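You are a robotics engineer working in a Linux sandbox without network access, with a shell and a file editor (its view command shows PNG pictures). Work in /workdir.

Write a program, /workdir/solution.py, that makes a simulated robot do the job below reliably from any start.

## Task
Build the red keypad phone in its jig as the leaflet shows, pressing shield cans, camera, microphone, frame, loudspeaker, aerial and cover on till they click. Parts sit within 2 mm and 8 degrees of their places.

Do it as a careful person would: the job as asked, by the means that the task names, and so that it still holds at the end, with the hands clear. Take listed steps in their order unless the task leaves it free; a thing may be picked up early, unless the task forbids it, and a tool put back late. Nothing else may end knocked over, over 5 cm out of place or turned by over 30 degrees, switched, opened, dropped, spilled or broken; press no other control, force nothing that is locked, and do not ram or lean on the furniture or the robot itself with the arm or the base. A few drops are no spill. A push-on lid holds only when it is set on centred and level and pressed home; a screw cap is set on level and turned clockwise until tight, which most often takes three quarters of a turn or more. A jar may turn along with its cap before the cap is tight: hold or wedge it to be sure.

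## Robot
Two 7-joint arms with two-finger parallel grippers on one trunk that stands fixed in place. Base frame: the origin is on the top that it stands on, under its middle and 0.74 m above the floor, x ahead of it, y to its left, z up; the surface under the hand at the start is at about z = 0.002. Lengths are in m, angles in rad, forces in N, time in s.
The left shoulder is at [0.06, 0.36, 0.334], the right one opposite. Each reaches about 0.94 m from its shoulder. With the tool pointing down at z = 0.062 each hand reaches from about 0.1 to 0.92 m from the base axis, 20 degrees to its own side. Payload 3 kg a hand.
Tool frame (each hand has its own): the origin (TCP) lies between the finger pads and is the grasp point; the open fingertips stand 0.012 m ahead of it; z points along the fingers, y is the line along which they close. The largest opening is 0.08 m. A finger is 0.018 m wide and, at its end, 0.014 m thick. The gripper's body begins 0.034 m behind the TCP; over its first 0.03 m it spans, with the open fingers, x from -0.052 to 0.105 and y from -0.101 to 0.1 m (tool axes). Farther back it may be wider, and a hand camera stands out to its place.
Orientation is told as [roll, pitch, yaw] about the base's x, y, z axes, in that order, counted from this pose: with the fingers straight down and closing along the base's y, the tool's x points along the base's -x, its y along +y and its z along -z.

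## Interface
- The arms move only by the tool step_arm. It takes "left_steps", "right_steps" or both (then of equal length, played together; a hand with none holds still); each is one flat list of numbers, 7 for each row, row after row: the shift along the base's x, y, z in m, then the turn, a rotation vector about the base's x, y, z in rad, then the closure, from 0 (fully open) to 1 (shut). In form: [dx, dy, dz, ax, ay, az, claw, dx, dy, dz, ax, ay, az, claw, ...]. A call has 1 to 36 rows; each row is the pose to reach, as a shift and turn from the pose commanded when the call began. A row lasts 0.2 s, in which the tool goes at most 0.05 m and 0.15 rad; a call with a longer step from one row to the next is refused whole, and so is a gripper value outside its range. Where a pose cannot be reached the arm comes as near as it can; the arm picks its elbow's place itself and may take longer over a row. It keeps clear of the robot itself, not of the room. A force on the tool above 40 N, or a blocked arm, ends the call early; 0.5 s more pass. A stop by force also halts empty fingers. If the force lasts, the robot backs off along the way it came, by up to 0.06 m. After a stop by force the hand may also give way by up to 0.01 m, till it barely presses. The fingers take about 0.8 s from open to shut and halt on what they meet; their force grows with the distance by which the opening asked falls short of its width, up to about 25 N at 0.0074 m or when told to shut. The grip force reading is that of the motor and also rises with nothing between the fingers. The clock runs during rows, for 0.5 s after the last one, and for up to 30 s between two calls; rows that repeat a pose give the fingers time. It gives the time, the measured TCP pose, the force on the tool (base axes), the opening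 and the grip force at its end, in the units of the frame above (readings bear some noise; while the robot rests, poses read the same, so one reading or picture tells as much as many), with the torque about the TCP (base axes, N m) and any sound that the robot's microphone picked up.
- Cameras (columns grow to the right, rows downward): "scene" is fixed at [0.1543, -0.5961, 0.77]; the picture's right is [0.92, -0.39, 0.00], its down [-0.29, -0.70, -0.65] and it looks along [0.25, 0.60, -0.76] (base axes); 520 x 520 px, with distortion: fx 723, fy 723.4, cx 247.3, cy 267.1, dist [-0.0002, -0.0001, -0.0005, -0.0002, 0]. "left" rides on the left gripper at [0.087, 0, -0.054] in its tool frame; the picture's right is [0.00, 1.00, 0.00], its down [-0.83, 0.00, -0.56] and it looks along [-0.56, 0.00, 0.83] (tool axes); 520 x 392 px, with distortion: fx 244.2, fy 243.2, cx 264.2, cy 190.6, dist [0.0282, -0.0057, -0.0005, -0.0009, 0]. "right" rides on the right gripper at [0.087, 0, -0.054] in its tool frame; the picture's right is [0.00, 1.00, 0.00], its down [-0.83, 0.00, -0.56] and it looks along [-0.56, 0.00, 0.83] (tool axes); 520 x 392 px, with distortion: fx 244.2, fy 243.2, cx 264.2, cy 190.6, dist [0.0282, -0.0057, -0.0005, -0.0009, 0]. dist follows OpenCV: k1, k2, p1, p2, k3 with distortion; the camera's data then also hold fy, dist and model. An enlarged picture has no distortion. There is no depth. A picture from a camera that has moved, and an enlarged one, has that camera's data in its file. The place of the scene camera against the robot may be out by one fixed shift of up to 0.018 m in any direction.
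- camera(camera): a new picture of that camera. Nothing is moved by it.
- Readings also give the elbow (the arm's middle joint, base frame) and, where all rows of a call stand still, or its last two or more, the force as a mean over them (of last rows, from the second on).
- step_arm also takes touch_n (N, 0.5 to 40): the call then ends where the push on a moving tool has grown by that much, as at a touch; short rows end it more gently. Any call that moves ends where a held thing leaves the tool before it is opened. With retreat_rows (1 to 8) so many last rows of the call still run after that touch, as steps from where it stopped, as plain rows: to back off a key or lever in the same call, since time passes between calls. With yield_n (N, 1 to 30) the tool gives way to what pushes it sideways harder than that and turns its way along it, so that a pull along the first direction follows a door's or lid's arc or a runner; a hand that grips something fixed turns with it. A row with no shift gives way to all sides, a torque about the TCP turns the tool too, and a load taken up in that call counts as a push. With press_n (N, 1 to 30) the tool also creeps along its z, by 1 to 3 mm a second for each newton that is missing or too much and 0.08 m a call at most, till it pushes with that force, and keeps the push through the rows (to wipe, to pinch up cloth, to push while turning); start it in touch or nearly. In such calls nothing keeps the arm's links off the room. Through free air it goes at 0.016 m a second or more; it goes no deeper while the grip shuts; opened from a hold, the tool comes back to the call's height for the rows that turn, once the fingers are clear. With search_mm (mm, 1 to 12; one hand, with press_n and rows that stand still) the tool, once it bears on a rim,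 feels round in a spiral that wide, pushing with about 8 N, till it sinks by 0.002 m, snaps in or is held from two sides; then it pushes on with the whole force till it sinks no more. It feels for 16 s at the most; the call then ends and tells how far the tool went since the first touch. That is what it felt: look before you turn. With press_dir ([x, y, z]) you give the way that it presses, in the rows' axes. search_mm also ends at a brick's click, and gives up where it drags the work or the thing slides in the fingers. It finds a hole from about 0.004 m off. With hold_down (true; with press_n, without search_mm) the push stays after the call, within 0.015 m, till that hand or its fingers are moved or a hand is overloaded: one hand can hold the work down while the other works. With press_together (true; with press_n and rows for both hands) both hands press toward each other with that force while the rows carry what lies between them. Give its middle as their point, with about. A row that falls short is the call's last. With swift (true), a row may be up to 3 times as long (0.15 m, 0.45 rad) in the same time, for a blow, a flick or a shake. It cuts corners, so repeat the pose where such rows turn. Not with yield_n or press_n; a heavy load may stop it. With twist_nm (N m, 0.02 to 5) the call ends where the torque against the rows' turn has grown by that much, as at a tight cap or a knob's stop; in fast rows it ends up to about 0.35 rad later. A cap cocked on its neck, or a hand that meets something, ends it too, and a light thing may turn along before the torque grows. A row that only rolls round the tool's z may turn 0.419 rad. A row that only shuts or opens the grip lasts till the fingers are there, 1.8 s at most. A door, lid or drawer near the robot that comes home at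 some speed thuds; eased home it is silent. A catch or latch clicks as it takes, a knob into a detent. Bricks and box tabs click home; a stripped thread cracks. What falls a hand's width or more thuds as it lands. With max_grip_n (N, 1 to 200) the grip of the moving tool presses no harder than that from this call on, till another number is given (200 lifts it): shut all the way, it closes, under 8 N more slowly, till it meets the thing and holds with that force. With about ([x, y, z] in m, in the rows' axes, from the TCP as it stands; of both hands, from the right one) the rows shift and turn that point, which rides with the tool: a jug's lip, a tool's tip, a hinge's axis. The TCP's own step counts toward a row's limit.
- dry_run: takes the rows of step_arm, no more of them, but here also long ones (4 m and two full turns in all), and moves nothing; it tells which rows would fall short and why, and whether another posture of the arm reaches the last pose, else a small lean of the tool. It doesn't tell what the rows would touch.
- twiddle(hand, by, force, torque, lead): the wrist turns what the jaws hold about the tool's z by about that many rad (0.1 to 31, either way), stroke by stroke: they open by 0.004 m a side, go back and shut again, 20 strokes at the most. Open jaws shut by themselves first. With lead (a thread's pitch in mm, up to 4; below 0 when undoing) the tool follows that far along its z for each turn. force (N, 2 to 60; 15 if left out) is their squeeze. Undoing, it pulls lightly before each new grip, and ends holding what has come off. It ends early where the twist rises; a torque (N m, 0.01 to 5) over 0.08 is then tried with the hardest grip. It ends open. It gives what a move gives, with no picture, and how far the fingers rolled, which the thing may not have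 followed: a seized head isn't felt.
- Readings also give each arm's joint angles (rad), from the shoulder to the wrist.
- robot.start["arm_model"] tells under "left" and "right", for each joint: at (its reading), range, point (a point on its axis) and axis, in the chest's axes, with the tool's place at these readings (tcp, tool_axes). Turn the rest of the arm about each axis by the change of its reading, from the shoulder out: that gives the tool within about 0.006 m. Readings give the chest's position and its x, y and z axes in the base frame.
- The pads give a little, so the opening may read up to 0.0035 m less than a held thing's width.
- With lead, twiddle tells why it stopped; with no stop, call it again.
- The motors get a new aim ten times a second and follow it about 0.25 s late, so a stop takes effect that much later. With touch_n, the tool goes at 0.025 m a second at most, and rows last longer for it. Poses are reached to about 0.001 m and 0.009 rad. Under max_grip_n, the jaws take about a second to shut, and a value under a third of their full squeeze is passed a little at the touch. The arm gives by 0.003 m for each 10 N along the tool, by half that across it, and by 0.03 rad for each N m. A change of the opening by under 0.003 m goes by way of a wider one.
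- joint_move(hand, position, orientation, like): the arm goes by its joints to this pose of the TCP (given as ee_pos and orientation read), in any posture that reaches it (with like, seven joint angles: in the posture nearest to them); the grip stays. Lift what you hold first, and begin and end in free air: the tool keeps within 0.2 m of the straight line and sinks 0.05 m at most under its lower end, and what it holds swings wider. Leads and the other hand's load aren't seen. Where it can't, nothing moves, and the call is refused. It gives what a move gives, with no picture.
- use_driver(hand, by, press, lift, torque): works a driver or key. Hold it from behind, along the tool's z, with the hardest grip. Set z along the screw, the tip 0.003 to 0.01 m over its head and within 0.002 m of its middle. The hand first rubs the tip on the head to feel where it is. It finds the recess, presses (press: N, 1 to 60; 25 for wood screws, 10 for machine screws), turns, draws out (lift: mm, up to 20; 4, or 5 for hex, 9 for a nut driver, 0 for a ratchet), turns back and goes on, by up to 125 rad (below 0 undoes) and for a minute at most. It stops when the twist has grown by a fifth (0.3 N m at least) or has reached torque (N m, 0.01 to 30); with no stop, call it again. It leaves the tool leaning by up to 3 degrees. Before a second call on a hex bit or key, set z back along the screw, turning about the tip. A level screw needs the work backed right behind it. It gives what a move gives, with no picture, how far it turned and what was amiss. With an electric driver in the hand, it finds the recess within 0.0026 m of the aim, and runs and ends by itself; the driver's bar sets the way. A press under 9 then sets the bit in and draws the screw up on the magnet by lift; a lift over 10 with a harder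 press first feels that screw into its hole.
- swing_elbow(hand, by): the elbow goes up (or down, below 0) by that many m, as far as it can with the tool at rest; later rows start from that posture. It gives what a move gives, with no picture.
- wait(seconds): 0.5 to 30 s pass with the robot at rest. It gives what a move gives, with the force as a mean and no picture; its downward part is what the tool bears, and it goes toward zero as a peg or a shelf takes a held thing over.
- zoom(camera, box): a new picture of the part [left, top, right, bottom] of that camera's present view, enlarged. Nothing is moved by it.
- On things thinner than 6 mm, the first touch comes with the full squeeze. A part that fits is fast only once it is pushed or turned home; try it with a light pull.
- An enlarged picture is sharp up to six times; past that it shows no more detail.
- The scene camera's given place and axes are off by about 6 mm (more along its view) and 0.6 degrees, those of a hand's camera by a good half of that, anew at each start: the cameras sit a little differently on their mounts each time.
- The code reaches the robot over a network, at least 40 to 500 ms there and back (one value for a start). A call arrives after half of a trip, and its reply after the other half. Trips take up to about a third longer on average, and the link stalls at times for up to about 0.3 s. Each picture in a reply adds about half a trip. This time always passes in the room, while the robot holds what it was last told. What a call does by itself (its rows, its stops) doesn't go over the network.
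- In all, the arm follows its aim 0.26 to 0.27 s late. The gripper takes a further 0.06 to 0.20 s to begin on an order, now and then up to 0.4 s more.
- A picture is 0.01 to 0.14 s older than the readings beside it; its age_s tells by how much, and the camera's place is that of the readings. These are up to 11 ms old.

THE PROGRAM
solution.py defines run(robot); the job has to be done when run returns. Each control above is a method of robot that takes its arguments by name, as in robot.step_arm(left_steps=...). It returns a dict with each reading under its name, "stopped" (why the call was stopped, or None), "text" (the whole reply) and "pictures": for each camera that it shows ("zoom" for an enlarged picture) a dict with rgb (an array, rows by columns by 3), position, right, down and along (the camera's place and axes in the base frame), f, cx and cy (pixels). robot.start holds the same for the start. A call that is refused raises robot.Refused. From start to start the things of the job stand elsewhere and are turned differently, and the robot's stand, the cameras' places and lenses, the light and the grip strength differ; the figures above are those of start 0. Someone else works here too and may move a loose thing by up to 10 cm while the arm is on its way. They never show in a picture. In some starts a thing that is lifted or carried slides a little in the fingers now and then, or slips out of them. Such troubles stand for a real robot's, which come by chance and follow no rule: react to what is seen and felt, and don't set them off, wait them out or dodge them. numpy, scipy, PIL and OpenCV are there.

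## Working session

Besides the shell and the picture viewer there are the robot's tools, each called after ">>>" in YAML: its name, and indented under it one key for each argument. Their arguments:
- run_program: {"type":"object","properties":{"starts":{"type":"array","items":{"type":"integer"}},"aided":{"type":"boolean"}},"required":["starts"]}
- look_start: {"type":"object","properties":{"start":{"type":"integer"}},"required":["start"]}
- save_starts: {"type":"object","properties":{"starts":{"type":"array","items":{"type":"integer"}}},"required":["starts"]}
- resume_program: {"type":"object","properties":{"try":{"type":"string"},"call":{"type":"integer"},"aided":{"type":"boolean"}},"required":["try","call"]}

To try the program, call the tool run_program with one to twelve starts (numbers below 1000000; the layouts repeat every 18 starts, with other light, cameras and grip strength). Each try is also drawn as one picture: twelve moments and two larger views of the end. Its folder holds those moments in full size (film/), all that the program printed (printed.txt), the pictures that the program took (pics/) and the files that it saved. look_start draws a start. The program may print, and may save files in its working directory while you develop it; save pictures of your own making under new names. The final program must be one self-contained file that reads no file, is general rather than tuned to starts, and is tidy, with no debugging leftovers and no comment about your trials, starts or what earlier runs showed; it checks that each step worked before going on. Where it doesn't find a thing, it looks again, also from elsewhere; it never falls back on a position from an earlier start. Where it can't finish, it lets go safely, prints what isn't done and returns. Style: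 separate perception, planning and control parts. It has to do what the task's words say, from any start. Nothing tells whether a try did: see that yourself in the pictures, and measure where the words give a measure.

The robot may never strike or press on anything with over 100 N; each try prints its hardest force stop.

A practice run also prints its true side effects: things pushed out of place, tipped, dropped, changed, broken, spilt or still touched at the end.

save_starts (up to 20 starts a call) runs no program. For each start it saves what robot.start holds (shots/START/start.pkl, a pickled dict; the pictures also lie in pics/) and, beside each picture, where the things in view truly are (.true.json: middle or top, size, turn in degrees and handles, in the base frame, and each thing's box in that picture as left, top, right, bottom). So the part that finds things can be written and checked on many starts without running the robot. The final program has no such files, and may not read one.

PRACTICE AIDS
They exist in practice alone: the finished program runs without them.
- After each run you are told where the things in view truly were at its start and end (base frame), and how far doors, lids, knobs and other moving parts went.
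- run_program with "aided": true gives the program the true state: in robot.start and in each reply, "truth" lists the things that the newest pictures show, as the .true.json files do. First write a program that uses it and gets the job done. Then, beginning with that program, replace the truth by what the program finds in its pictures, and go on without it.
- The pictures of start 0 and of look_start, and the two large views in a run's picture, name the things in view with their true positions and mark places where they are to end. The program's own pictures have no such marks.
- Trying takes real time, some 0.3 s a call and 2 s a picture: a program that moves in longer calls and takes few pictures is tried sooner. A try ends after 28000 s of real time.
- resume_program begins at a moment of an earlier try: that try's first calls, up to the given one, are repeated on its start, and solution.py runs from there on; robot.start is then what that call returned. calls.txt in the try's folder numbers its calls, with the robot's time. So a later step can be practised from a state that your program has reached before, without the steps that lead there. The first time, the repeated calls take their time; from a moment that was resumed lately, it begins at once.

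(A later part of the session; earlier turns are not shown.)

```bash
cd /workdir; cat src/d_survey.py src/f_plan.py
```

```text
# ======================================================================================
# Perception: the bench
# ======================================================================================

TALLEST, LEAFLET_SLOPE = 275.0, 1.38


def sightings(model, sheets, rest, enough=0.6):
    """The places where the pictures may show the thing, as (score, pose), the likeliest first."""
    found = []
    for sheet in list(sheets):
        for match, T in sheet.search(model, rest, 3):
            views = [view for view in sheet.views if view.sees(model.rim(T)).mean() > 0.1]
            if views and match > 0.25:
                result = fit(model, T, views, 1.5 + model.radius / 20)
                found.append((match * result.score, result.pose))
        if any(score > enough for score, _ in found):
            sheets.insert(0, sheets.pop(sheets.index(sheet)))
            break
    return sorted(found, key=lambda sighting: -sighting[0])


def apart(A, B):
    return np.linalg.norm(A[:2, 3] - B[:2, 3])


def is_low(rgb):
    """Nothing tall on the bench is blue or green."""
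    return is_green(rgb) | ((rgb[..., 2] > 1.6 * rgb[..., 0]) & (rgb[..., 2] > 60))


def covers(model, T, points, margin=0.0):
    """Whether the points lie over or under the thing's outline, grown by the margin."""
    local = apply(inverse(levelled(T)), np.concatenate([points[..., :2], 0 * points[..., :1]], axis=-1))
    return np.all(np.abs(local[..., :2]) < model.size[:2] / 2 + margin, axis=-1)


class Ground:
    """Where the mats lie, where they are bare, and what stands tall on them."""

    CELL = 2.5
    CORNER = np.array([0.0, -1000.0])
    SHAPE = (400, 800)

    def __init__(self, views):
        self.views = views
        xy = np.moveaxis(np.indices(self.SHAPE), 0, -1) * self.CELL + self.CORNER
        self.points = np.dstack([xy, np.full(self.SHAPE, MAT_TOP)])
        self.blue, self.green = (self._large_areas(test) for test in (is_blue, is_green))
        self.blue_mat, self.green_mat = self._hull(self.blue), self._hull(self.green)

    def _large_areas(self, test):
        seen = np.any([view.shows(test, self.points) for view in self.views], axis=0)
        labels, _ = label(binary_opening(seen, iterations=2))
        return (labels > 0) & (np.bincount(labels.ravel())[labels] * self.CELL**2 > 9000)

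    def _hull(self, cells):
        hull = np.zeros(self.SHAPE, np.uint8)
        if cells.any():
            cv2.fillConvexPoly(hull, cv2.convexHull(np.int32(np.argwhere(cells)[:, ::-1])), 1)
        return hull > 0

    def cell_of(self, points):
        cells = np.round((points[..., :2] - self.CORNER) / self.CELL).astype(int)
        return tuple(np.moveaxis(np.clip(cells, 0, np.array(self.SHAPE) - 1), -1, 0))

    def height_at(self, points):
        cells = self.cell_of(points)
        return MAT_TOP * (self.blue_mat[cells] | self.green_mat[cells])

    def tall_things(self, flat_things, where):
        """Heights at the points of all that hides the mats and is not known to be flat."""
        blue_zone, green_zone = (np.maximum.accumulate(mat, axis=0) for mat in (self.blue_mat, self.green_mat))
        green_zone = np.maximum.accumulate(green_zone[:, ::-1], axis=1)[:, ::-1]
        hidden = (blue_zone | green_zone) & ~self.blue & ~self.green
        for model, T in flat_things:
            hidden &= ~covers(model, T, self.points, 6)
        hidden = binary_opening(hidden, iterations=4)
        ahead = np.cumsum(hidden, axis=0)
        depth = (ahead - np.maximum.accumulate(ahead * ~hidden, axis=0)) * self.CELL
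        limit = np.where(blue_zone, np.minimum(LEAFLET_SLOPE * depth, TALLEST), TALLEST * hidden)
        heights = limit[self.cell_of(where)]
        for z in np.arange(TALLEST, 20, -15):
            points = np.dstack([where, np.full(heights.shape, z)])
            past = [view.shows(is_low, points) for view in self.views]
            heights[np.any(past, axis=0) & (heights > z)] = z
        return heights


class Bench:
    """What is known of the things on the bench."""

    def __init__(self):
        self.jig, self.trays, self.parts = phone_kit()
        self.ground = None
        self.stands = []  # the pedestals that the parts have left

    def loose(self):
        return [part for part in self.parts if not part.fitted]

    def things(self, but=()):
        known = [thing for thing in [self.jig, *self.trays, *self.parts] if thing.pose is not None]
        return [(thing.model, thing.pose) for thing in known if thing not in but] + self.stands

    def neighbours(self, part, T):
        """The other parts that may hide some of this one at T."""
        return [(other.model, other.pose) for other in self.parts if other is not part and other.pose is not None
                and np.linalg.norm(other.pose[:2, 3] - T[:2, 3]) < other.model.radius + part.model.radius + 8]

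    def find_jig(self, sheets):
        leads = sightings(self.jig.model, sheets, MAT_TOP)
        if leads and leads[0][0] > 0.4:
            self.jig.pose = self.jig.model.turned_to(leads[0][1], -np.pi / 2)
        return self.jig.pose is not None

    def find_part(self, part, sheets, least):
        """Takes the best sighting that is at least this good. Of poses that look alike, it keeps the part's own."""
        leads = [T for score, T in sightings(part.model, sheets, part.rest) if score > least]
        if leads:
            yaw = -np.pi / 2 if part.pose is None else yaw_of(part.pose)
            part.leads = [T for i, T in enumerate(leads) if all(apart(T, before) > 12 for before in leads[:i])][:4]
            part.leads = [part.model.turned_to(T, yaw) for T in part.leads]
            part.pose = part.leads.pop(0)
        return bool(leads)

    def find_trays(self, sheets):
        for tray in self.trays:
            own = [part.pose[:3, 3] for part in self.loose() if part.tray is tray and part.pose is not None]
            leads = [(score * covers(tray.model, T, np.reshape(own, (-1, 3)), -8).sum(), T)
                     for score, T in sightings(tray.model, sheets, MAT_TOP, enough=1.0)]
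            score, T = max(leads, key=lambda lead: lead[0], default=(0, None))
            if score > 0.2 * max(len(own), 1):
                tray.pose = tray.model.turned_to(T, -np.pi / 2)

    def take_stock(self, sheets):
        for part in self.parts:
            self.find_part(part, sheets, 0.25)
        self.find_trays(sheets)
        for part in self.parts:
            if part.pose is not None and part.tray and part.tray.pose is not None:
                part.pose = part.model.turned_to(part.pose, yaw_of(part.tray.pose))

    def blocker(self, part):
        """A loose part that lies on this one or on the jig."""
        for other in self.loose():
            if other is not part and other.pose is not None and other.model.radius < 40:
                rim = other.model.rim(other.pose)
                on_part = other.model.radius < part.model.radius and covers(part.model, part.pose, rim, 3).any()
                if on_part or covers(self.jig.model, self.jig.pose, rim, -1).any():
                    return other
        return None

    def measure_hosts(self, views):
        """Fits the parts that carry others anew: they shift a little under each press."""
        for part in self.parts:
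            if part.fitted and any(other.host is part for other in self.loose()):
                result = fit(part.model, part.pose, views, 1.0, UPRIGHT, self.neighbours(part, part.pose))
                log("   host", part.name, desc(inverse(part.pose) @ result.pose), "sup %.2f vis %.2f" % (result.support, result.visible), "z %.2f" % result.pose[2, 3])
                if result.support > 0.5 and result.visible > 0.08:
                    part.pose = at_height(result.pose, part.place[2, 3])
            elif part.fitted:
                part.pose = part.place


def misfit(part):
    """How far the part's outline lies from its place: sideways, and upward."""
    T = part.model.turned_to(part.pose, yaw_of(part.place))
    off = part.model.rim(T) - part.model.rim(part.place)
    return np.linalg.norm(off.mean(0)[:2]) + part.model.radius * abs(wrap(yaw_of(T) - yaw_of(part.place))) / 2, off[:, 2].max()


# ======================================================================================
# Planning: keeping clear. Arms are balls; all clearances are counted beyond a margin.
# ======================================================================================

TIP = 12.3  # from the TCP to the fingertips
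TRAVEL_HEIGHT = 55.0  # of the TCP: the fingertips then clear all that lies flat on the bench
ROOM_MARGIN, SELF_MARGIN = 3.0, 30.0
HAND_BALLS = np.array([(0, y, -68, 34) for y in (-68, -34, 0, 34, 68)]
                      + [(x, y, -46, 12) for x in (-16, 16) for y in (-89, 89)]
                      + [(86, 0, -62, 24), (55, 0, -88, 20), (0, 0, -125, 50), (0, 0, -165, 50), (0, 0, -235, 50)])
FINGER_BALLS = np.array([(0, y, z, r) for y in (-44, 0, 44) for z, r in ((-24, 16), (0, 11))])
NOBODY = np.array([[[0, 0, 1e4, 0]]])


class Room:
    """The walls, and a height map of what stands tall on the bench."""

    CELL = 5.0
    CORNER = np.array([50.0, -800.0, 0.0])
    SHAPE = (150, 360, 76)

    def __init__(self):
        self.ground = np.moveaxis(np.indices(self.SHAPE[:2]), 0, -1) * self.CELL + self.CORNER[:2]
        self.far_wall = self.left_wall = self.heights = self.distances = None

    def furnish(self, far_wall, left_wall, heights):
        self.far_wall, self.left_wall, self.heights = far_wall, left_wall, heights
        free = np.arange(self.SHAPE[2]) * self.CELL >= heights[..., None]
        self.distances = (distance_transform_edt(free) - 0.5) * self.CELL

    def distance(self, points):
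        cells = np.moveaxis((points - self.CORNER) / self.CELL, -1, 0)
        things = map_coordinates(self.distances, cells, order=1, mode="nearest")
        return np.minimum(things, np.minimum(self.far_wall - points[..., 0], self.left_wall - points[..., 1]))


def gaps(a, b):
    """Least distance between two sets of balls (n, k, 4), for each of the n postures."""
    apart = np.linalg.norm(a[:, :, None, :3] - b[:, None, :, :3], axis=-1)
    return (apart - a[:, :, None, 3] - b[:, None, :, 3]).min((1, 2))


class Planner:
    """Chooses postures for one arm, and ways between them."""

    def __init__(self, kinematics, room, mast):
        self.kinematics, self.room = kinematics, room
        x, y, top = kinematics.shoulder
        self.stand = np.array([(x, y, top - depth, 72 if depth > 200 else 58) for depth in range(0, 330, 40)]
                              + [(*mast[:2] + [shift, 0], z, 30) for z in range(20, 700, 45) for shift in (0, 30)])[None]
        self.other = NOBODY
        self.load = np.zeros((0, 4))
        self.refused = np.full((1, 7), 9.0)  # postures that the robot would not take
        self.random = np.random.default_rng(0)

    def carry(self, points=()):
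        """Takes account of a load, given by points in the tool's frame."""
        self.load = np.array([(*point, 5) for point in points]).reshape(-1, 4)

    def shun(self, q):
        self.refused = np.vstack([self.refused, q])

    def balls(self, q):
        """Balls (n, k, 4) of the upper arm, of the forearm with the hand, and of the fingers; and the tool poses."""
        points, axes, tools = self.kinematics.forward(q)
        shoulder, upper, elbow, wrist = (points[:, i] for i in (1, 2, 3, 4))

        def ball(centre, radius):
            return np.c_[centre, np.full(len(centre), radius)]

        def carried(local):
            centres = np.einsum("nij,kj->nki", tools[:, :3, :3], local[:, :3]) + tools[:, None, :3, 3]
            return np.dstack([centres, np.tile(local[:, 3], (len(tools), 1))])

        inner = [ball(joint + side * axes[:, i], 62) for joint, i in ((shoulder, 1), (elbow, 3)) for side in (-60, 60)]
        inner += [ball(shoulder + share * (upper - shoulder), 62) for share in (0.4, 0.7)]
        outer = [ball(wrist + share * (elbow - wrist), 60) for share in (0, 0.55, 0.75)]
        outer += [ball(wrist + share * (elbow - wrist) - 72 * axes[:, 5], 52) for share in (0, 0.25)]
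        outer = np.concatenate([np.stack(outer, 1), carried(HAND_BALLS)], axis=1)
        return np.stack(inner, 1), outer, carried(np.vstack([FINGER_BALLS, self.load])), tools

    def body(self, q):
        """The balls that the other arm keeps clear of; it gives the shoulder's housings a wide berth."""
        points, axes, _ = self.kinematics.forward(q)
        housings = [[(*points[0, 1] + side * axes[0, 1] + 30 * UP, 88) for side in (-80, 80)]]
        return np.concatenate([*self.balls(q)[:3], self.stand[:, :9], housings], axis=1) + [0, 0, 0, 10]

    def clearance(self, q):
        """Clearances (n, 2) from the room and from the robot itself, and the tool poses."""
        inner, outer, fingers, tools = self.balls(q)
        whole = np.concatenate([inner, outer, fingers], axis=1)
        room = (self.room.distance(whole[..., :3]) - np.where(whole[..., 3] > 40, 1.15, 1) * whole[..., 3]).min(1)
        room = np.minimum(room, (outer[..., 2] - outer[..., 3]).min(1) - 17)
        hand = np.concatenate([outer[:, 5:], fingers], axis=1)
        own = [gaps(whole[:, 6:], self.stand), gaps(hand, inner[:, [0, 1, 4, 5]]) + 15,
               gaps(inner[:, 2:], self.stand[:, 9:]), gaps(whole, self.other),
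               SELF_MARGIN + 100 * (np.abs(np.atleast_2d(q)[:, None] - self.refused).max(-1).min(1) - 0.2)]
        return np.c_[room - ROOM_MARGIN, np.min(own, axis=0) - SELF_MARGIN], tools

    def postures(self, T):
        """The clear postures that reach T, and how awkward each is."""
        q = self.kinematics.postures(T)
        joint_room = self.kinematics.joint_room(q)
        q, joint_room = q[joint_room > 0.03], joint_room[joint_room > 0.03]
        if not len(q):
            return q, np.zeros(0)
        clear = self.clearance(q)[0].min(1)
        elbow = self.kinematics.forward(q)[0][:, 3] - self.kinematics.shoulder
        outward = unit((T[:3, 3] - self.kinematics.shoulder) * [1, 1, 0])
        cost = (np.abs(np.cross(outward, elbow)[:, 2]) / 100 + np.maximum(60 - elbow[:, 2], 0) / 50
                + 4 * np.maximum(1 - joint_room / 0.25, 0) ** 2 + 4 * np.maximum(1 - clear / 35, 0) ** 2
                + 0.5 * np.abs(q[:, 4]) + np.maximum(np.abs(q[:, 2]) - 0.8, 0))
        return q[clear > 0], cost[clear > 0]

    def rate(self, poses):
        """Postures for the first pose from which the others follow by short moves, and the cost of each."""
        q, cost = self.postures(poses[-1])
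        for T in poses[-2::-1]:
            if not len(q):
                break
            before, own = self.postures(T)
            step = np.abs(before[:, None] - q).max(-1)
            onward = np.where(step < 0.45, cost + 3 * step, np.inf).min(1)
            q, cost = before[onward < np.inf], ((own + onward) / 2)[onward < np.inf]
        return q, cost

    def effort(self, poses):
        return self.rate(poses)[1].min(initial=np.inf)

    def is_free(self, start, goal, berth):
        """Whether turning the joints evenly keeps clear, stays high, and keeps near the straight line.

        Away from its ends, the way gives the room a berth.
        """
        turn = np.abs(goal - start).max()
        shares = np.linspace(0, 1, int(turn / 0.025) + 3)[:, None]
        clear, tools = self.clearance(start + shares * (goal - start))
        path = tools[:, :3, 3]
        off_line = np.linalg.norm(path - path[0] - shares * (path[-1] - path[0]), axis=1)
        wanted = np.minimum(clear[0] + 2 * berth * turn * shares, clear[-1] + 2 * berth * turn * (1 - shares))
        return (np.all(clear > np.minimum(wanted, [berth, berth / 2]) - 1) and off_line.max() < 150
                and path[:, 2].min() > max(min(path[0, 2], path[-1, 2]) - 40, min(TRAVEL_HEIGHT, *path[[0, -1], 2]) - 4)
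                and (-tools[:, 2, 2]).min() > min(-tools[0, 2, 2], -tools[-1, 2, 2], 0.8) - 0.1)

    def waypoints(self, start, goal, spread, count):
        """Clear postures scattered round the way between two others, with the fingers down."""
        found = []
        for share in self.random.uniform(-0.2, 1.2, count).clip(0, 1):
            middle = start + share * (goal - start)
            first, there, last = self.kinematics.forward([start, middle, goal])[2]
            spot = first[:3, 3] + share * (last[:3, 3] - first[:3, 3]) + self.random.normal(0, spread, 3) * [1, 1, 0]
            height = max(spot[2], TRAVEL_HEIGHT + 4) + abs(self.random.normal(0, 1.5 * spread))
            yaw = yaw_of(there @ FINGERS_DOWN) + self.random.normal(0, spread / 100)
            q, cost = self.postures(tool_down(*spot[:2], height, yaw))
            if len(q):
                found += [q[np.argmin(np.linalg.norm(q - near, axis=1) + 0.15 * cost)] for near in (start, middle, goal)]
        return np.unique(np.reshape(found, (-1, 7)), axis=0)

    def route(self, start, goal, berth, spread, count):
        """The shortest free chain of postures to the goal, over scattered waypoints; None where there is none."""
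        nodes = np.vstack([start, goal, self.waypoints(start, goal, spread, count)])
        lengths = np.linalg.norm((nodes[:, None] - nodes) * [1, 1, 1, 1, 1, 1, 0.5], axis=-1)
        lengths = 0.4 + lengths + 0.1 * lengths**2
        free = set()
        for _ in range(4 * count + 1):
            total, onward = dijkstra(lengths, indices=1, return_predecessors=True)
            if np.isinf(total[0]):
                return None
            chain = [0]
            while chain[-1] != 1:
                chain.append(onward[chain[-1]])
            for a, b in zip(chain, chain[1:]):
                if (a, b) not in free and not self.is_free(nodes[a], nodes[b], berth):
                    lengths[a, b] = lengths[b, a] = np.inf
                    break
                free.add((a, b))
            else:
                return list(nodes[chain[1:]])
        return None

    def way_to(self, start, poses):
        """Postures that lead to the first of the poses; None where there are none."""
        goals, cost = self.rate(poses)
        cost = cost + 0.6 * np.linalg.norm(goals - start, axis=1)
        for _ in range(4):
            if not np.isfinite(cost).any():
                break
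            goal = goals[cost.argmin()]
            for search in ((20, 0, 0), (20, 25, 8), (20, 70, 25), (0, 25, 10), (0, 100, 70)):
                way = self.route(start, goal, *search)
                if way:
                    return way
            cost[np.abs(goals - goal).max(1) < 0.3] = np.inf
        return None
```

```bash
cd /workdir; cat src/f_task.py src/g_hand.py
```

```text
# ======================================================================================
# Planning: grasps
# ======================================================================================

FULL_OPENING = 80.2
SPARE = 5.0  # by which the open fingers are wider than the part


def tip_line(x):
    """How far ahead of the TCP the rounded fingertip reaches, across its width."""
    return TIP - np.interp(np.abs(x), [5.8, 7.3, 8.8], [0, 1, 2.5])


def finger_points(narrow, wide):
    """The undersides of both fingertips, over a range of openings, in the tool's frame."""
    x = np.linspace(-8.8, 8.8, 19)
    y = np.arange(narrow / 2, wide / 2 + 14.2, 0.7)
    x, y = (grid.ravel() for grid in np.meshgrid(x, np.r_[-y, y]))
    return np.c_[x, y, tip_line(x)]


def depths_in(things, ground, points):
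    """How deep the points lie under the top of the things or the ground; negative where they are clear."""
    depths = ground.height_at(points) - points[:, 2]
    for model, T in things:
        if np.linalg.norm(T[:2, 3] - points[0, :2]) < model.radius + 130:
            local = apply(inverse(T), points)
            depths = np.maximum(depths, model.height_at(local) - local[:, 2])
    return depths


def depth_in(things, ground, points):
    return depths_in(things, ground, points).max()


def backed(T, distance):
    return shifted(T, -distance * T[:3, 2])


def hover(T):
    return at_height(backed(T, 10), max(TRAVEL_HEIGHT, T[2, 3] + 15))


def levelled_tool(T):
    return levelled(T @ FINGERS_DOWN) @ FINGERS_DOWN


def turned_about(point, turn):
    return pose(point) @ pose(turn=turn) @ pose(-np.array(point))


@dataclass
class Grasp:
    grip: Grip
    width: float
    opening: float
    turn: float  # by which a symmetric part is taken round
    hold: np.ndarray  # the tool's pose on the turned part, once that is in the fingers
    skew: np.ndarray  # from there to the tool's pose while the fingers close
    cost: float
    hand: object = None

    @property
    def squeeze(self):
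        """By how much the opening asked for falls short of the width; the fingers are never told to shut."""
        return min(self.grip.squeeze, self.width - 4.3)

    def tool_at(self, T):
        return T @ flat(0, 0, 0, self.turn) @ self.hold @ self.skew


def tool_on(grip, shift, tip, flip):
    """The tool's pose square on a part, with the fingertips at the height tip."""
    if grip.axis == ACROSS:
        return tool_down(0, shift, tip + TIP, flip + np.pi / 2)
    return tool_down(shift, 0, tip + TIP, flip)


def fitting_grasps(part):
    """The ways to hold a part for fitting it. Skewed ones keep the hand's body off a thing beside the part."""
    symmetry = part.model.symmetry or 8
    for (rank, grip), step, flip in itertools.product(enumerate(part.grips), range(symmetry), (0, np.pi)):
        width, turn = part.model.size[grip.axis], 2 * np.pi * step / symmetry
        for shift in grip.shifts:
            hold = tool_on(grip, shift, grip.tip, flip)
            dislike = (abs(shift) - abs(grip.shifts[0])) / 10 + 3 * rank + 5 * bool(step and part.tray)
            yield Grasp(grip, width, width + SPARE, turn, hold, np.eye(4), dislike)
            yield Grasp(grip, width, width + SPARE / 2, turn, hold, np.eye(4), dislike + 3)
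            for side, roll in itertools.product((-1, 1), (0, 0.05, 0.1)) if part.model.radius > 60 else ():
                skew = turned_about((0, 0, TIP), (side * roll, 0, 0)) @ pose((0, side * (37.5 - width / 2), 0))
                yield Grasp(grip, width, FULL_OPENING, turn, hold, skew, dislike + 2 + 20 * roll)


def leaning_grasps(part):
    """Further ways, for a part that lies aslant or out of easy reach. They only serve to lay it on the mat."""
    for grip, flip in itertools.product(part.grips, (0, np.pi)):
        width, length = part.model.size[[grip.axis, 1 - grip.axis]]
        x, y, z = -(part.pose @ tool_on(grip, 0, 0, flip))[2, :3]
        roll, pitch = -np.arcsin(y), np.arctan2(x, z)  # these would set the tool upright
        leans = np.r_[np.radians([0, -15, 15, -30, 30, -45, 45]), [pitch, pitch / 2] if abs(pitch) > 0.04 else []]
        shifts = (0, -length / 4, length / 4) if tilt_of(part.pose) > 0.04 else (0,)
        for shift, lean, share in itertools.product(shifts, leans, (0, 0.5, 1) if abs(roll) > 0.04 else (0,)):
            corner = np.array([-np.clip(22 * lean, -5.5, 5.5), 0, TIP])
            hold = tool_on(grip, shift, -3 - TIP, flip) @ pose(turn=(0, lean, 0)) @ pose(-corner)
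            dislike = 1 + 4 * abs(lean - pitch) + 12 * abs(share * roll) + abs(shift) / 5
            yield Grasp(grip, width, width + SPARE + 1, 0.0, hold, turned_about((0, 0, TIP), (share * roll, 0, 0)), dislike)


def pad_contact(model, axis, tool):
    """The area of the pad that meets less of the part; the tool's pose is in the part's frame."""
    length, height = model.size[1 - axis], model.patches[0].z
    sides = np.mgrid[-1:1:2j, -length / 2 + 0.25:length / 2:0.5, 0.1:height:0.2].reshape(3, 2, -1).T
    sides[..., 0] *= model.size[axis] / 2
    x, _, z = apply(inverse(tool), sides[..., [axis, 1 - axis, 2]]).T
    return 0.1 * np.sum((np.abs(x) < 8.8) & (z < tip_line(x)) & (z > -5.3), axis=1).min()


def make_room(part, grasp, T, things, ground):
    """Raises the grasp until the fingers clear all round the part at T. Tells how much of a full hold is left."""
    tool = grasp.tool_at(T)
    depth = depth_in(things, ground, apply(tool, finger_points(grasp.width, grasp.opening + 1)))
    lift = max(0, depth + (0.2 if part.model.patches[0].z > 2 else -0.3))
    grasp.hold = raised(grasp.hold, lift / T[2, 2])
    full = min(part.model.size[1 - grasp.grip.axis], 14) * min(part.model.patches[0].z, 2.2)
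    share = min(1, pad_contact(part.model, grasp.grip.axis, grasp.hold @ grasp.skew) / full)
    grasp.cost += 0.3 * lift + 10 * (1 - share)
    grasp.cost += sum(4 for failed in part.failed_grasps if np.abs(failed - tool)[:3, :3].max() < 0.2)
    return share


def release_pose(part, grasp, held, T, things, ground):
    """Where the tool lets go of a part that is to lie at T; held is the part's pose in the tool's frame."""
    exact = T @ inverse(held)
    turn = rotvec(exact @ inverse(levelled_tool(exact)))
    limit = 0.35 if part.model.radius > 20 or tilt_of(grasp.hold @ FINGERS_DOWN) > 0.1 else 0.0
    tool = pose(turn=turn * min(1, limit / (np.linalg.norm(turn) + 1e-9))) @ levelled_tool(exact)
    tool = shifted(tool, T[:3, 3] - (tool @ held)[:3, 3])
    outline = part.model.patches[0].outline
    sag = T[2, 3] - apply(tool @ held, np.c_[outline, 0 * outline[:, 0]])[:, 2].min()
    depth = depth_in(things, ground, apply(tool, finger_points(grasp.width, grasp.width + SPARE)))
    return raised(tool, max(depth, sag - 0.5) + 0.5)


def best_grasp(part, start, goal, hands, things, ground, leaning=False):
    """The cheapest grasp that takes the part from start to goal; None if there is none. The goal may be None."""
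    best, bound = None, 30.0
    grasps = [*fitting_grasps(part), *(leaning_grasps(part) if leaning else ())]
    grasps = [grasp for grasp in grasps if make_room(part, grasp, start, things, ground) > (0.2 if leaning else 0.65)]
    for grasp in sorted(grasps, key=lambda grasp: grasp.cost):
        if grasp.cost >= bound:
            break
        stops = [grasp.tool_at(start)]
        if goal is not None:
            stops.append(release_pose(part, grasp, inverse(grasp.hold), goal, things, ground))
            grasp.cost += 0.6 * ((stops[1] @ inverse(grasp.hold))[2, 3] - goal[2, 3])
        for hand in hands:
            cost = grasp.cost + hand.reluctance
            for tool in stops:
                cost += hand.planner.effort([hover(tool), tool]) if cost < bound else 0
            if cost < bound:
                best, bound = replace(grasp, hand=hand, cost=cost), cost
    return best


def roomier_place(part, things, ground):
    """The nearest pose to which a hemmed-in part can be slid so that the fingers get round it; None if there is none."""
    things = [(model, T) for model, T in things if apart(T, part.pose) < model.radius + part.model.radius + 50]
    foot = part.model.rim(flat(0, 0, 0.8))
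    steps = np.mgrid[-24:25:1.5, -24:25:1.5, -1.6:1.61:0.1].reshape(3, -1).T
    steps = steps[np.argsort(np.linalg.norm(steps * [1, 1, 10], axis=1))]
    for spare in (SPARE + 6, SPARE + 1.5):
        fingers = [apply(tool_on(grip, 0, max(grip.tip, 0.8), 0), finger_points(width, width + spare)[::2])
                   for grip in part.grips for width in [part.model.size[grip.axis]]]
        for x, y, turn in steps:
            T = levelled(part.pose) @ flat(x, y, 0, turn)
            if (all(depth_in(things, ground, apply(between(levelled(part.pose), T, share), foot)) < 0 for share in (1, 0.5))
                    and any(depth_in(things, ground, apply(T, points)) < 0 for points in fingers)):
                return T
    return None


def fingertip_on(hands, spot, axis):
    """A hand and its pose for setting the shut fingers on a spot, side by side along the axis."""
    yaw = np.pi / 2 if axis == ACROSS else 0
    return cheapest([(hand.reluctance + abs(wrap(yaw_of(spot) + yaw + flip - hand.yaw)) / 3, hand,
                      spot @ tool_down(0, 0, TIP + 1.2, yaw + flip)) for hand in hands for flip in (0, np.pi)])


def free_places(part, near, things, ground, room):
    """Poses on the bare blue mat with room for the part and the fingers, the nearest first."""
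    bare = ground.blue_mat & (room.distance(ground.points) > 15)
    for model, T in things:
        bare &= ~covers(model, T, ground.points, 3)
    half = part.model.size[:2] / 2 + np.where(part.model.size[:2] < 80, 22, 4)
    patch = np.mgrid[-1:1:13j, -1:1:13j, 0:1].reshape(3, -1).T * [*half, 0]
    spots = ground.points[::6, ::6][bare[::6, ::6]]
    for spot in spots[np.argsort(np.linalg.norm(spots - near[:3, 3], axis=1))]:
        for turn in (0, np.pi / 2, -np.pi / 2, np.pi):
            T = flat(*spot, yaw_of(near) + turn)
            if bare[ground.cell_of(apply(T, patch))].all():
                yield T


# ======================================================================================
# Planning: where to look from, and where to wait
# ======================================================================================

STATION_HEIGHT = 340.0
STATIONS = [(130, -30), (130, 250), (-70, 250), (-70, -310), (130, -310), (-70, -30)]  # from the jig's middle


def camera_at(position, yaw, pitch=0.0):
    T = flat(0, 0, 0, yaw) @ pose(turn=(0, pitch, 0)) @ FINGERS_DOWN
    return shifted(T, position - apply(T, NOMINAL_MOUNT[:3, 3]))


def cheapest(options):
    """Of (cost, hand, tool pose) options, the hand and pose that are best once the arm's effort is added."""
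    best, bound = None, np.inf
    for cost, hand, T in sorted(options, key=lambda option: option[0]):
        if cost < bound:
            cost += hand.planner.effort([T])
            if cost < bound:
                best, bound = (hand, T), cost
    return best


def station(hands, x, y):
    """A hand and its pose for a wide look down on the spot."""
    options = []
    for hand, dx, yaw in itertools.product(hands, (0, 30, -40), (0, -0.45, 0.45)):
        T = camera_at(np.array([x + dx, y, STATION_HEIGHT]), yaw, 0.42)
        far = np.linalg.norm(T[:2, 3] - hand.planner.kinematics.shoulder[:2])
        options.append((abs(dx) / 30 + 2 * abs(yaw) + min(hand.reluctance, 1) + far / 300, hand, T))
    return cheapest(options)


def vantage(hand, point, yaw, height, slant):
    """A pose from which the camera sees the point from about this height and angle to the vertical."""
    options = []
    for turn, lower, tip in itertools.product((0, -0.5, 0.5, -1, 1, -1.6, 1.6, np.pi), (0, 0.2), (0, -0.2, 0.25)):
        back = np.array([np.cos(yaw + turn), np.sin(yaw + turn), 0]) * np.tan(slant + tip)
        T = camera_at(point + height * (1 - lower) * (UP - back), yaw + turn)
        if T[2, 3] > TRAVEL_HEIGHT - 1 and slant + tip > 0.1:
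            options.append((2 * abs(turn) + 8 * lower + 8 * abs(tip), hand, T))
    best = cheapest(options)


def calibration_poses(hand, jig):
    """Near and far looks at the jig from many sides."""
    towards = jig.pose[:3, 3] - hand.planner.kinematics.shoulder
    poses = []
    for i, turn in enumerate(np.linspace(-2.5, 2.5, 11)):
        yaw = np.arctan2(towards[1], towards[0]) + turn
        for height, slant in [(205, 0.17), (115, 0.65)][::1 if i % 2 else -1] + [(150, 0.85)]:
            back = np.array([np.cos(yaw), np.sin(yaw), 0]) * np.tan(slant)
            T = camera_at(jig.pose[:3, 3] + height * (UP - back), yaw)
            if hand.planner.effort([T]) < 7.5:
                poses.append(T)
                break
    return poses


def parking(hand, work):
    """A pose and a posture to wait in, which leave the other arm room over the place of work."""
    planner, options = hand.planner, []
    x, y, _ = planner.kinematics.shoulder
    column = np.array([[(*work, z, 60) for z in (100, 200, 300)]])
    for angle, height in itertools.product(np.radians([60, 45, 30, 15, 0, -15]), (430, 600)):
        T = tool_down(x + 320 * np.cos(angle), y + np.sign(y) * 320 * np.sin(angle), height, np.sign(y) * angle)
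        q, cost = planner.postures(T)
        if len(q):
            crowding = np.maximum(120 - gaps(planner.body(q[cost.argmin()])[0][:, None], column), 0).sum()
            options.append((cost.min() - 2 * angle + height / 500 + crowding / 30, T, q[cost.argmin()]))
    return min(options, key=lambda option: option[0])[1:]


# ======================================================================================
# Control
# ======================================================================================

BLOCKED = 6.0  # newtons against the fingers where they should be free


class Trouble(Exception):
    """A step did not work; the job looks again and tries anew."""


class Link:
    """Makes the calls to the robot, and keeps the latest readings and what was heard."""

    def __init__(self, robot):
        self.robot, self.reply, self.sounds = robot, robot.start, []

    def call(self, control, **arguments):
        reply = getattr(self.robot, control)(**arguments)
        self.sounds += [sound.strip() for sound in (reply.get("heard") or "").split(",") if sound]
        if "clock" in reply and "left_ee_pos" in reply:
            self.reply = reply
        return reply


class Hand:
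    """One arm with its gripper and camera."""

    def __init__(self, side, link, room):
        self.side, self.link = side, link
        chest = np.eye(4)
        chest[:3, :3] = Rotation.from_matrix(np.array(link.reply["chest axes"]).T).as_matrix()
        chest[:3, 3] = 1000 * np.array(link.reply["chest position"])
        self.planner = Planner(Kinematics(link.reply["arm_model"][side], chest), room, chest[:3, 3])
        self.eye = Eye()
        self.asked_opening = FULL_OPENING
        self.reluctance = 0.0  # to use this hand rather than the other
        self.swaying = False

    def reading(self, name):
        return np.array(self.link.reply[f"{self.side}_{name}"])

    @property
    def joints(self):
        return self.reading("joint angles")

    @property
    def tool(self):
        turn = Rotation.from_euler("xyz", self.reading("orientation")).as_rotvec()
        return pose(1000 * self.reading("ee_pos"), turn) @ FINGERS_DOWN

    @property
    def yaw(self):
        return yaw_of(self.tool @ FINGERS_DOWN)

    @property
    def opening(self):
        return 1000 * float(self.reading("width"))

    @property
    def push(self):
        return float(self.reading("contact_force")[2])

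    def rows(self, shifts, openings=None, yaws=0.0, **options):
        """Runs rows of shifts and turns from the present pose."""
        openings = np.broadcast_to(self.asked_opening if openings is None else openings, len(shifts))
        turns = np.outer(np.broadcast_to(yaws, len(shifts)), UP)
        rows = np.c_[np.array(shifts) / 1000, turns, np.clip(1 - openings / FULL_OPENING, 0, 1)]
        self.asked_opening = openings[-1]
        return self.link.call("step_arm", **{f"{self.side}_steps": rows.ravel().tolist()}, **options)["stopped"]

    def shift(self, shift, pace=45.0, **options):
        """Moves in a straight line, by the pace in each row. Tells why it stopped, if it did."""
        count = int(np.linalg.norm(shift) / pace) + 1
        return self.rows(np.arange(1, count + 1)[:, None] / count * np.array(shift), **options)

    def set_opening(self, opening, rows=1):
        if abs(opening - self.asked_opening) > 0.5:
            self.rows(np.zeros((rows, 3)), np.linspace(self.opening, min(opening, FULL_OPENING), rows + 1)[1:])

    def move_joints(self, T, like):
        """One even turn of the joints. False if the robot refuses it."""
        orientation = Rotation.from_matrix((T @ FINGERS_DOWN)[:3, :3]).as_euler("xyz")
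        try:
            reply = self.link.call("joint_move", hand=self.side, position=(T[:3, 3] / 1000).tolist(),
                                   orientation=orientation.tolist(), like=np.array(like).tolist())
        except self.link.robot.Refused as refusal:
            log("refused", refusal)
            return False
        if reply["stopped"]:
            raise Trouble(reply["stopped"])
        return True

    def move_near(self, T):
        """A short move that keeps the arm's posture."""
        self.swaying = False
        if not self.move_joints(T, self.joints):
            stopped = self.shift(T[:3, 3] - self.tool[:3, 3], pace=5)
            if stopped:
                raise Trouble(stopped)

    def rise(self):
        if self.tool[2, 3] < TRAVEL_HEIGHT - 6:
            self.move_near(at_height(self.tool, TRAVEL_HEIGHT))

    def follow(self, goal, T=None, splits=3):
        """Turns the joints evenly to the goal, where the tool is at T. What is refused whole is tried in halves."""
        if self.move_joints(self.planner.kinematics.forward(goal)[2][0] if T is None else T, goal):
            return True
        if not splits:
            self.planner.shun(goal)
        return splits and self.follow((self.joints + goal) / 2, None, splits - 1) and self.follow(goal, T, splits - 1)

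    def go(self, *poses):
        """Travels to the first pose, in a posture from which the others can be reached."""
        if np.abs(poses[0] - self.tool)[:3, :3].max() < 0.1 and np.linalg.norm(poses[0][:3, 3] - self.tool[:3, 3]) < 2:
            return
        self.rise()
        self.swaying = True
        for _ in range(4):
            way = self.planner.way_to(self.joints, poses)
            if way is None:
                break
            if all(self.follow(q) for q in way[:-1]) and self.follow(way[-1], poses[0]):
                return
        raise Trouble(f"the {self.side} hand finds no way")

    def settle(self, T, sideways, upward):
        """Moves to a near pose, anew until the arm happens to land within the tolerances."""
        for attempt in range(7):
            if attempt:
                self.move_near(raised(T, 2.5))
            self.move_near(T)
            if self.push > BLOCKED:
                raise Trouble(f"the {self.side} hand meets something")
            within = np.array([sideways, sideways, upward]) + 0.03 * attempt
            if np.all(np.abs(self.tool - T)[:3, 3] < within + 0.2) and np.all(np.abs(self.steady_tool() - T)[:3, 3] < within):
                return

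    def steady_tool(self):
        return self.zoom(PICTURE / 2, 6).tool

    def holds(self, width, squeeze):
        return width - squeeze + 0.7 < self.opening < width + 2.5 and self.reading("grasp_force") > 1.5

    def let_go(self):
        """Whatever went before: sets down what the fingers hold, and rises."""
        if len(self.planner.load) and self.reading("grasp_force") > 1.5:
            self.shift((0, 0, TIP - self.tool[2, 3]), pace=4, touch_n=3)
        self.planner.carry()
        if self.tool[2, 3] < TRAVEL_HEIGHT - 6:
            self.set_opening(min(self.opening + 4, FULL_OPENING))
            self.shift((0, 0, TRAVEL_HEIGHT - self.tool[2, 3]), pace=10)

    def press(self, most):
        """Presses down in small steps until a click is heard or the force is reached. Tells whether it clicked."""
        heard = len(self.link.sounds)
        self.link.call("wait", seconds=0.5)
        idle = self.push
        for _ in range(20):
            self.rows([(0, 0, -0.45), (0, 0, -0.9), (0, 0, -0.9), (0, 0, -0.9)])
            log("    press z %.2f F %.1f" % (self.tool[2, 3] - TIP, self.push - idle), self.link.sounds[heard:])
            if "snap" in self.link.sounds[heard:] or self.push - idle > most - 2:
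                break
        return "snap" in self.link.sounds[heard:]

    def drag(self, shift, turn):
        """Bears lightly on what lies under the fingers, moves and turns with it, and lifts off."""
        self.rows(np.zeros((8, 3)), press_n=2)
        log("    drag z %.2f F %.1f" % (self.tool[2, 3] - TIP, self.push))
        shares = np.r_[np.linspace(0, 1, 30), 1, 1]
        self.rows(np.outer(shares, shift), yaws=turn * shares**2, press_n=2)
        log("    drag z %.2f F %.1f" % (self.tool[2, 3] - TIP, self.push))
        self.shift((0, 0, 8), pace=4)

    def zoom(self, middle, power):
        if self.swaying:
            self.link.call("wait", seconds=0.5)
            self.swaying = False
        half = PICTURE / 2 / power
        middle = np.clip(middle, half, PICTURE - half)
        box = np.clip(np.r_[middle - half, middle + half], 0, np.tile(PICTURE, 2))
        picture = self.link.call("zoom", camera=self.side, box=box.tolist())["pictures"]["zoom"]
        if power == 1:
            self.eye.balance(picture["rgb"])
        return View(picture, self.eye, self.eye.tool_pose(picture, self.tool), self.opening)

    def look(self, point, radius):
        """A picture of a ball round the point."""
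        local = apply(inverse(self.tool @ self.eye.mount), point)
        middle = PICTURE / 2 + NOMINAL_FOCAL * local[:2] / local[2]
        return self.zoom(middle, np.clip(PICTURE[1] / 2 * local[2] / NOMINAL_FOCAL / (radius + 0.03 * local[2]), 1.05, 6))

    def overview(self):
        """The whole picture, and four enlarged ones that cover the bench below."""
        return self.zoom(PICTURE / 2, 1), [self.zoom(np.array(middle), 2.6)
                                           for middle in itertools.product((166, 358), (76, 218))]


class Arms:
    """Both hands. One works while the other waits out of the way."""

    def __init__(self, link, room):
        self.hands = [Hand(side, link, room) for side in ("left", "right")]
        self.unfit, self.parking = [], {}

    def other(self, hand):
        return self.hands[hand is self.hands[0]]

    def choose_parking(self, work):
        for hand in self.hands:
            hand.planner.other = NOBODY
            self.parking[hand] = parking(hand, work)

    def free(self):
        """The hands, for planning as if each had the other one parked."""
        for hand in self.hands:
            other = self.other(hand)
            hand.planner.other = other.planner.body(self.parking[other][1])
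        return self.hands

    def park(self, hand):
        other, T = self.other(hand), self.parking[hand][0]
        hand.planner.other = other.planner.body(other.joints)
        if np.linalg.norm(T[:3, 3] - hand.tool[:3, 3]) > 20:
            hand.go(T)

    def use(self, hand):
        other = self.other(hand)
        self.park(other)
        hand.planner.other = other.planner.body(other.joints)
        hand.reluctance, other.reluctance = 0.0, 1.5 + 20 * (other in self.unfit)
        return hand
```

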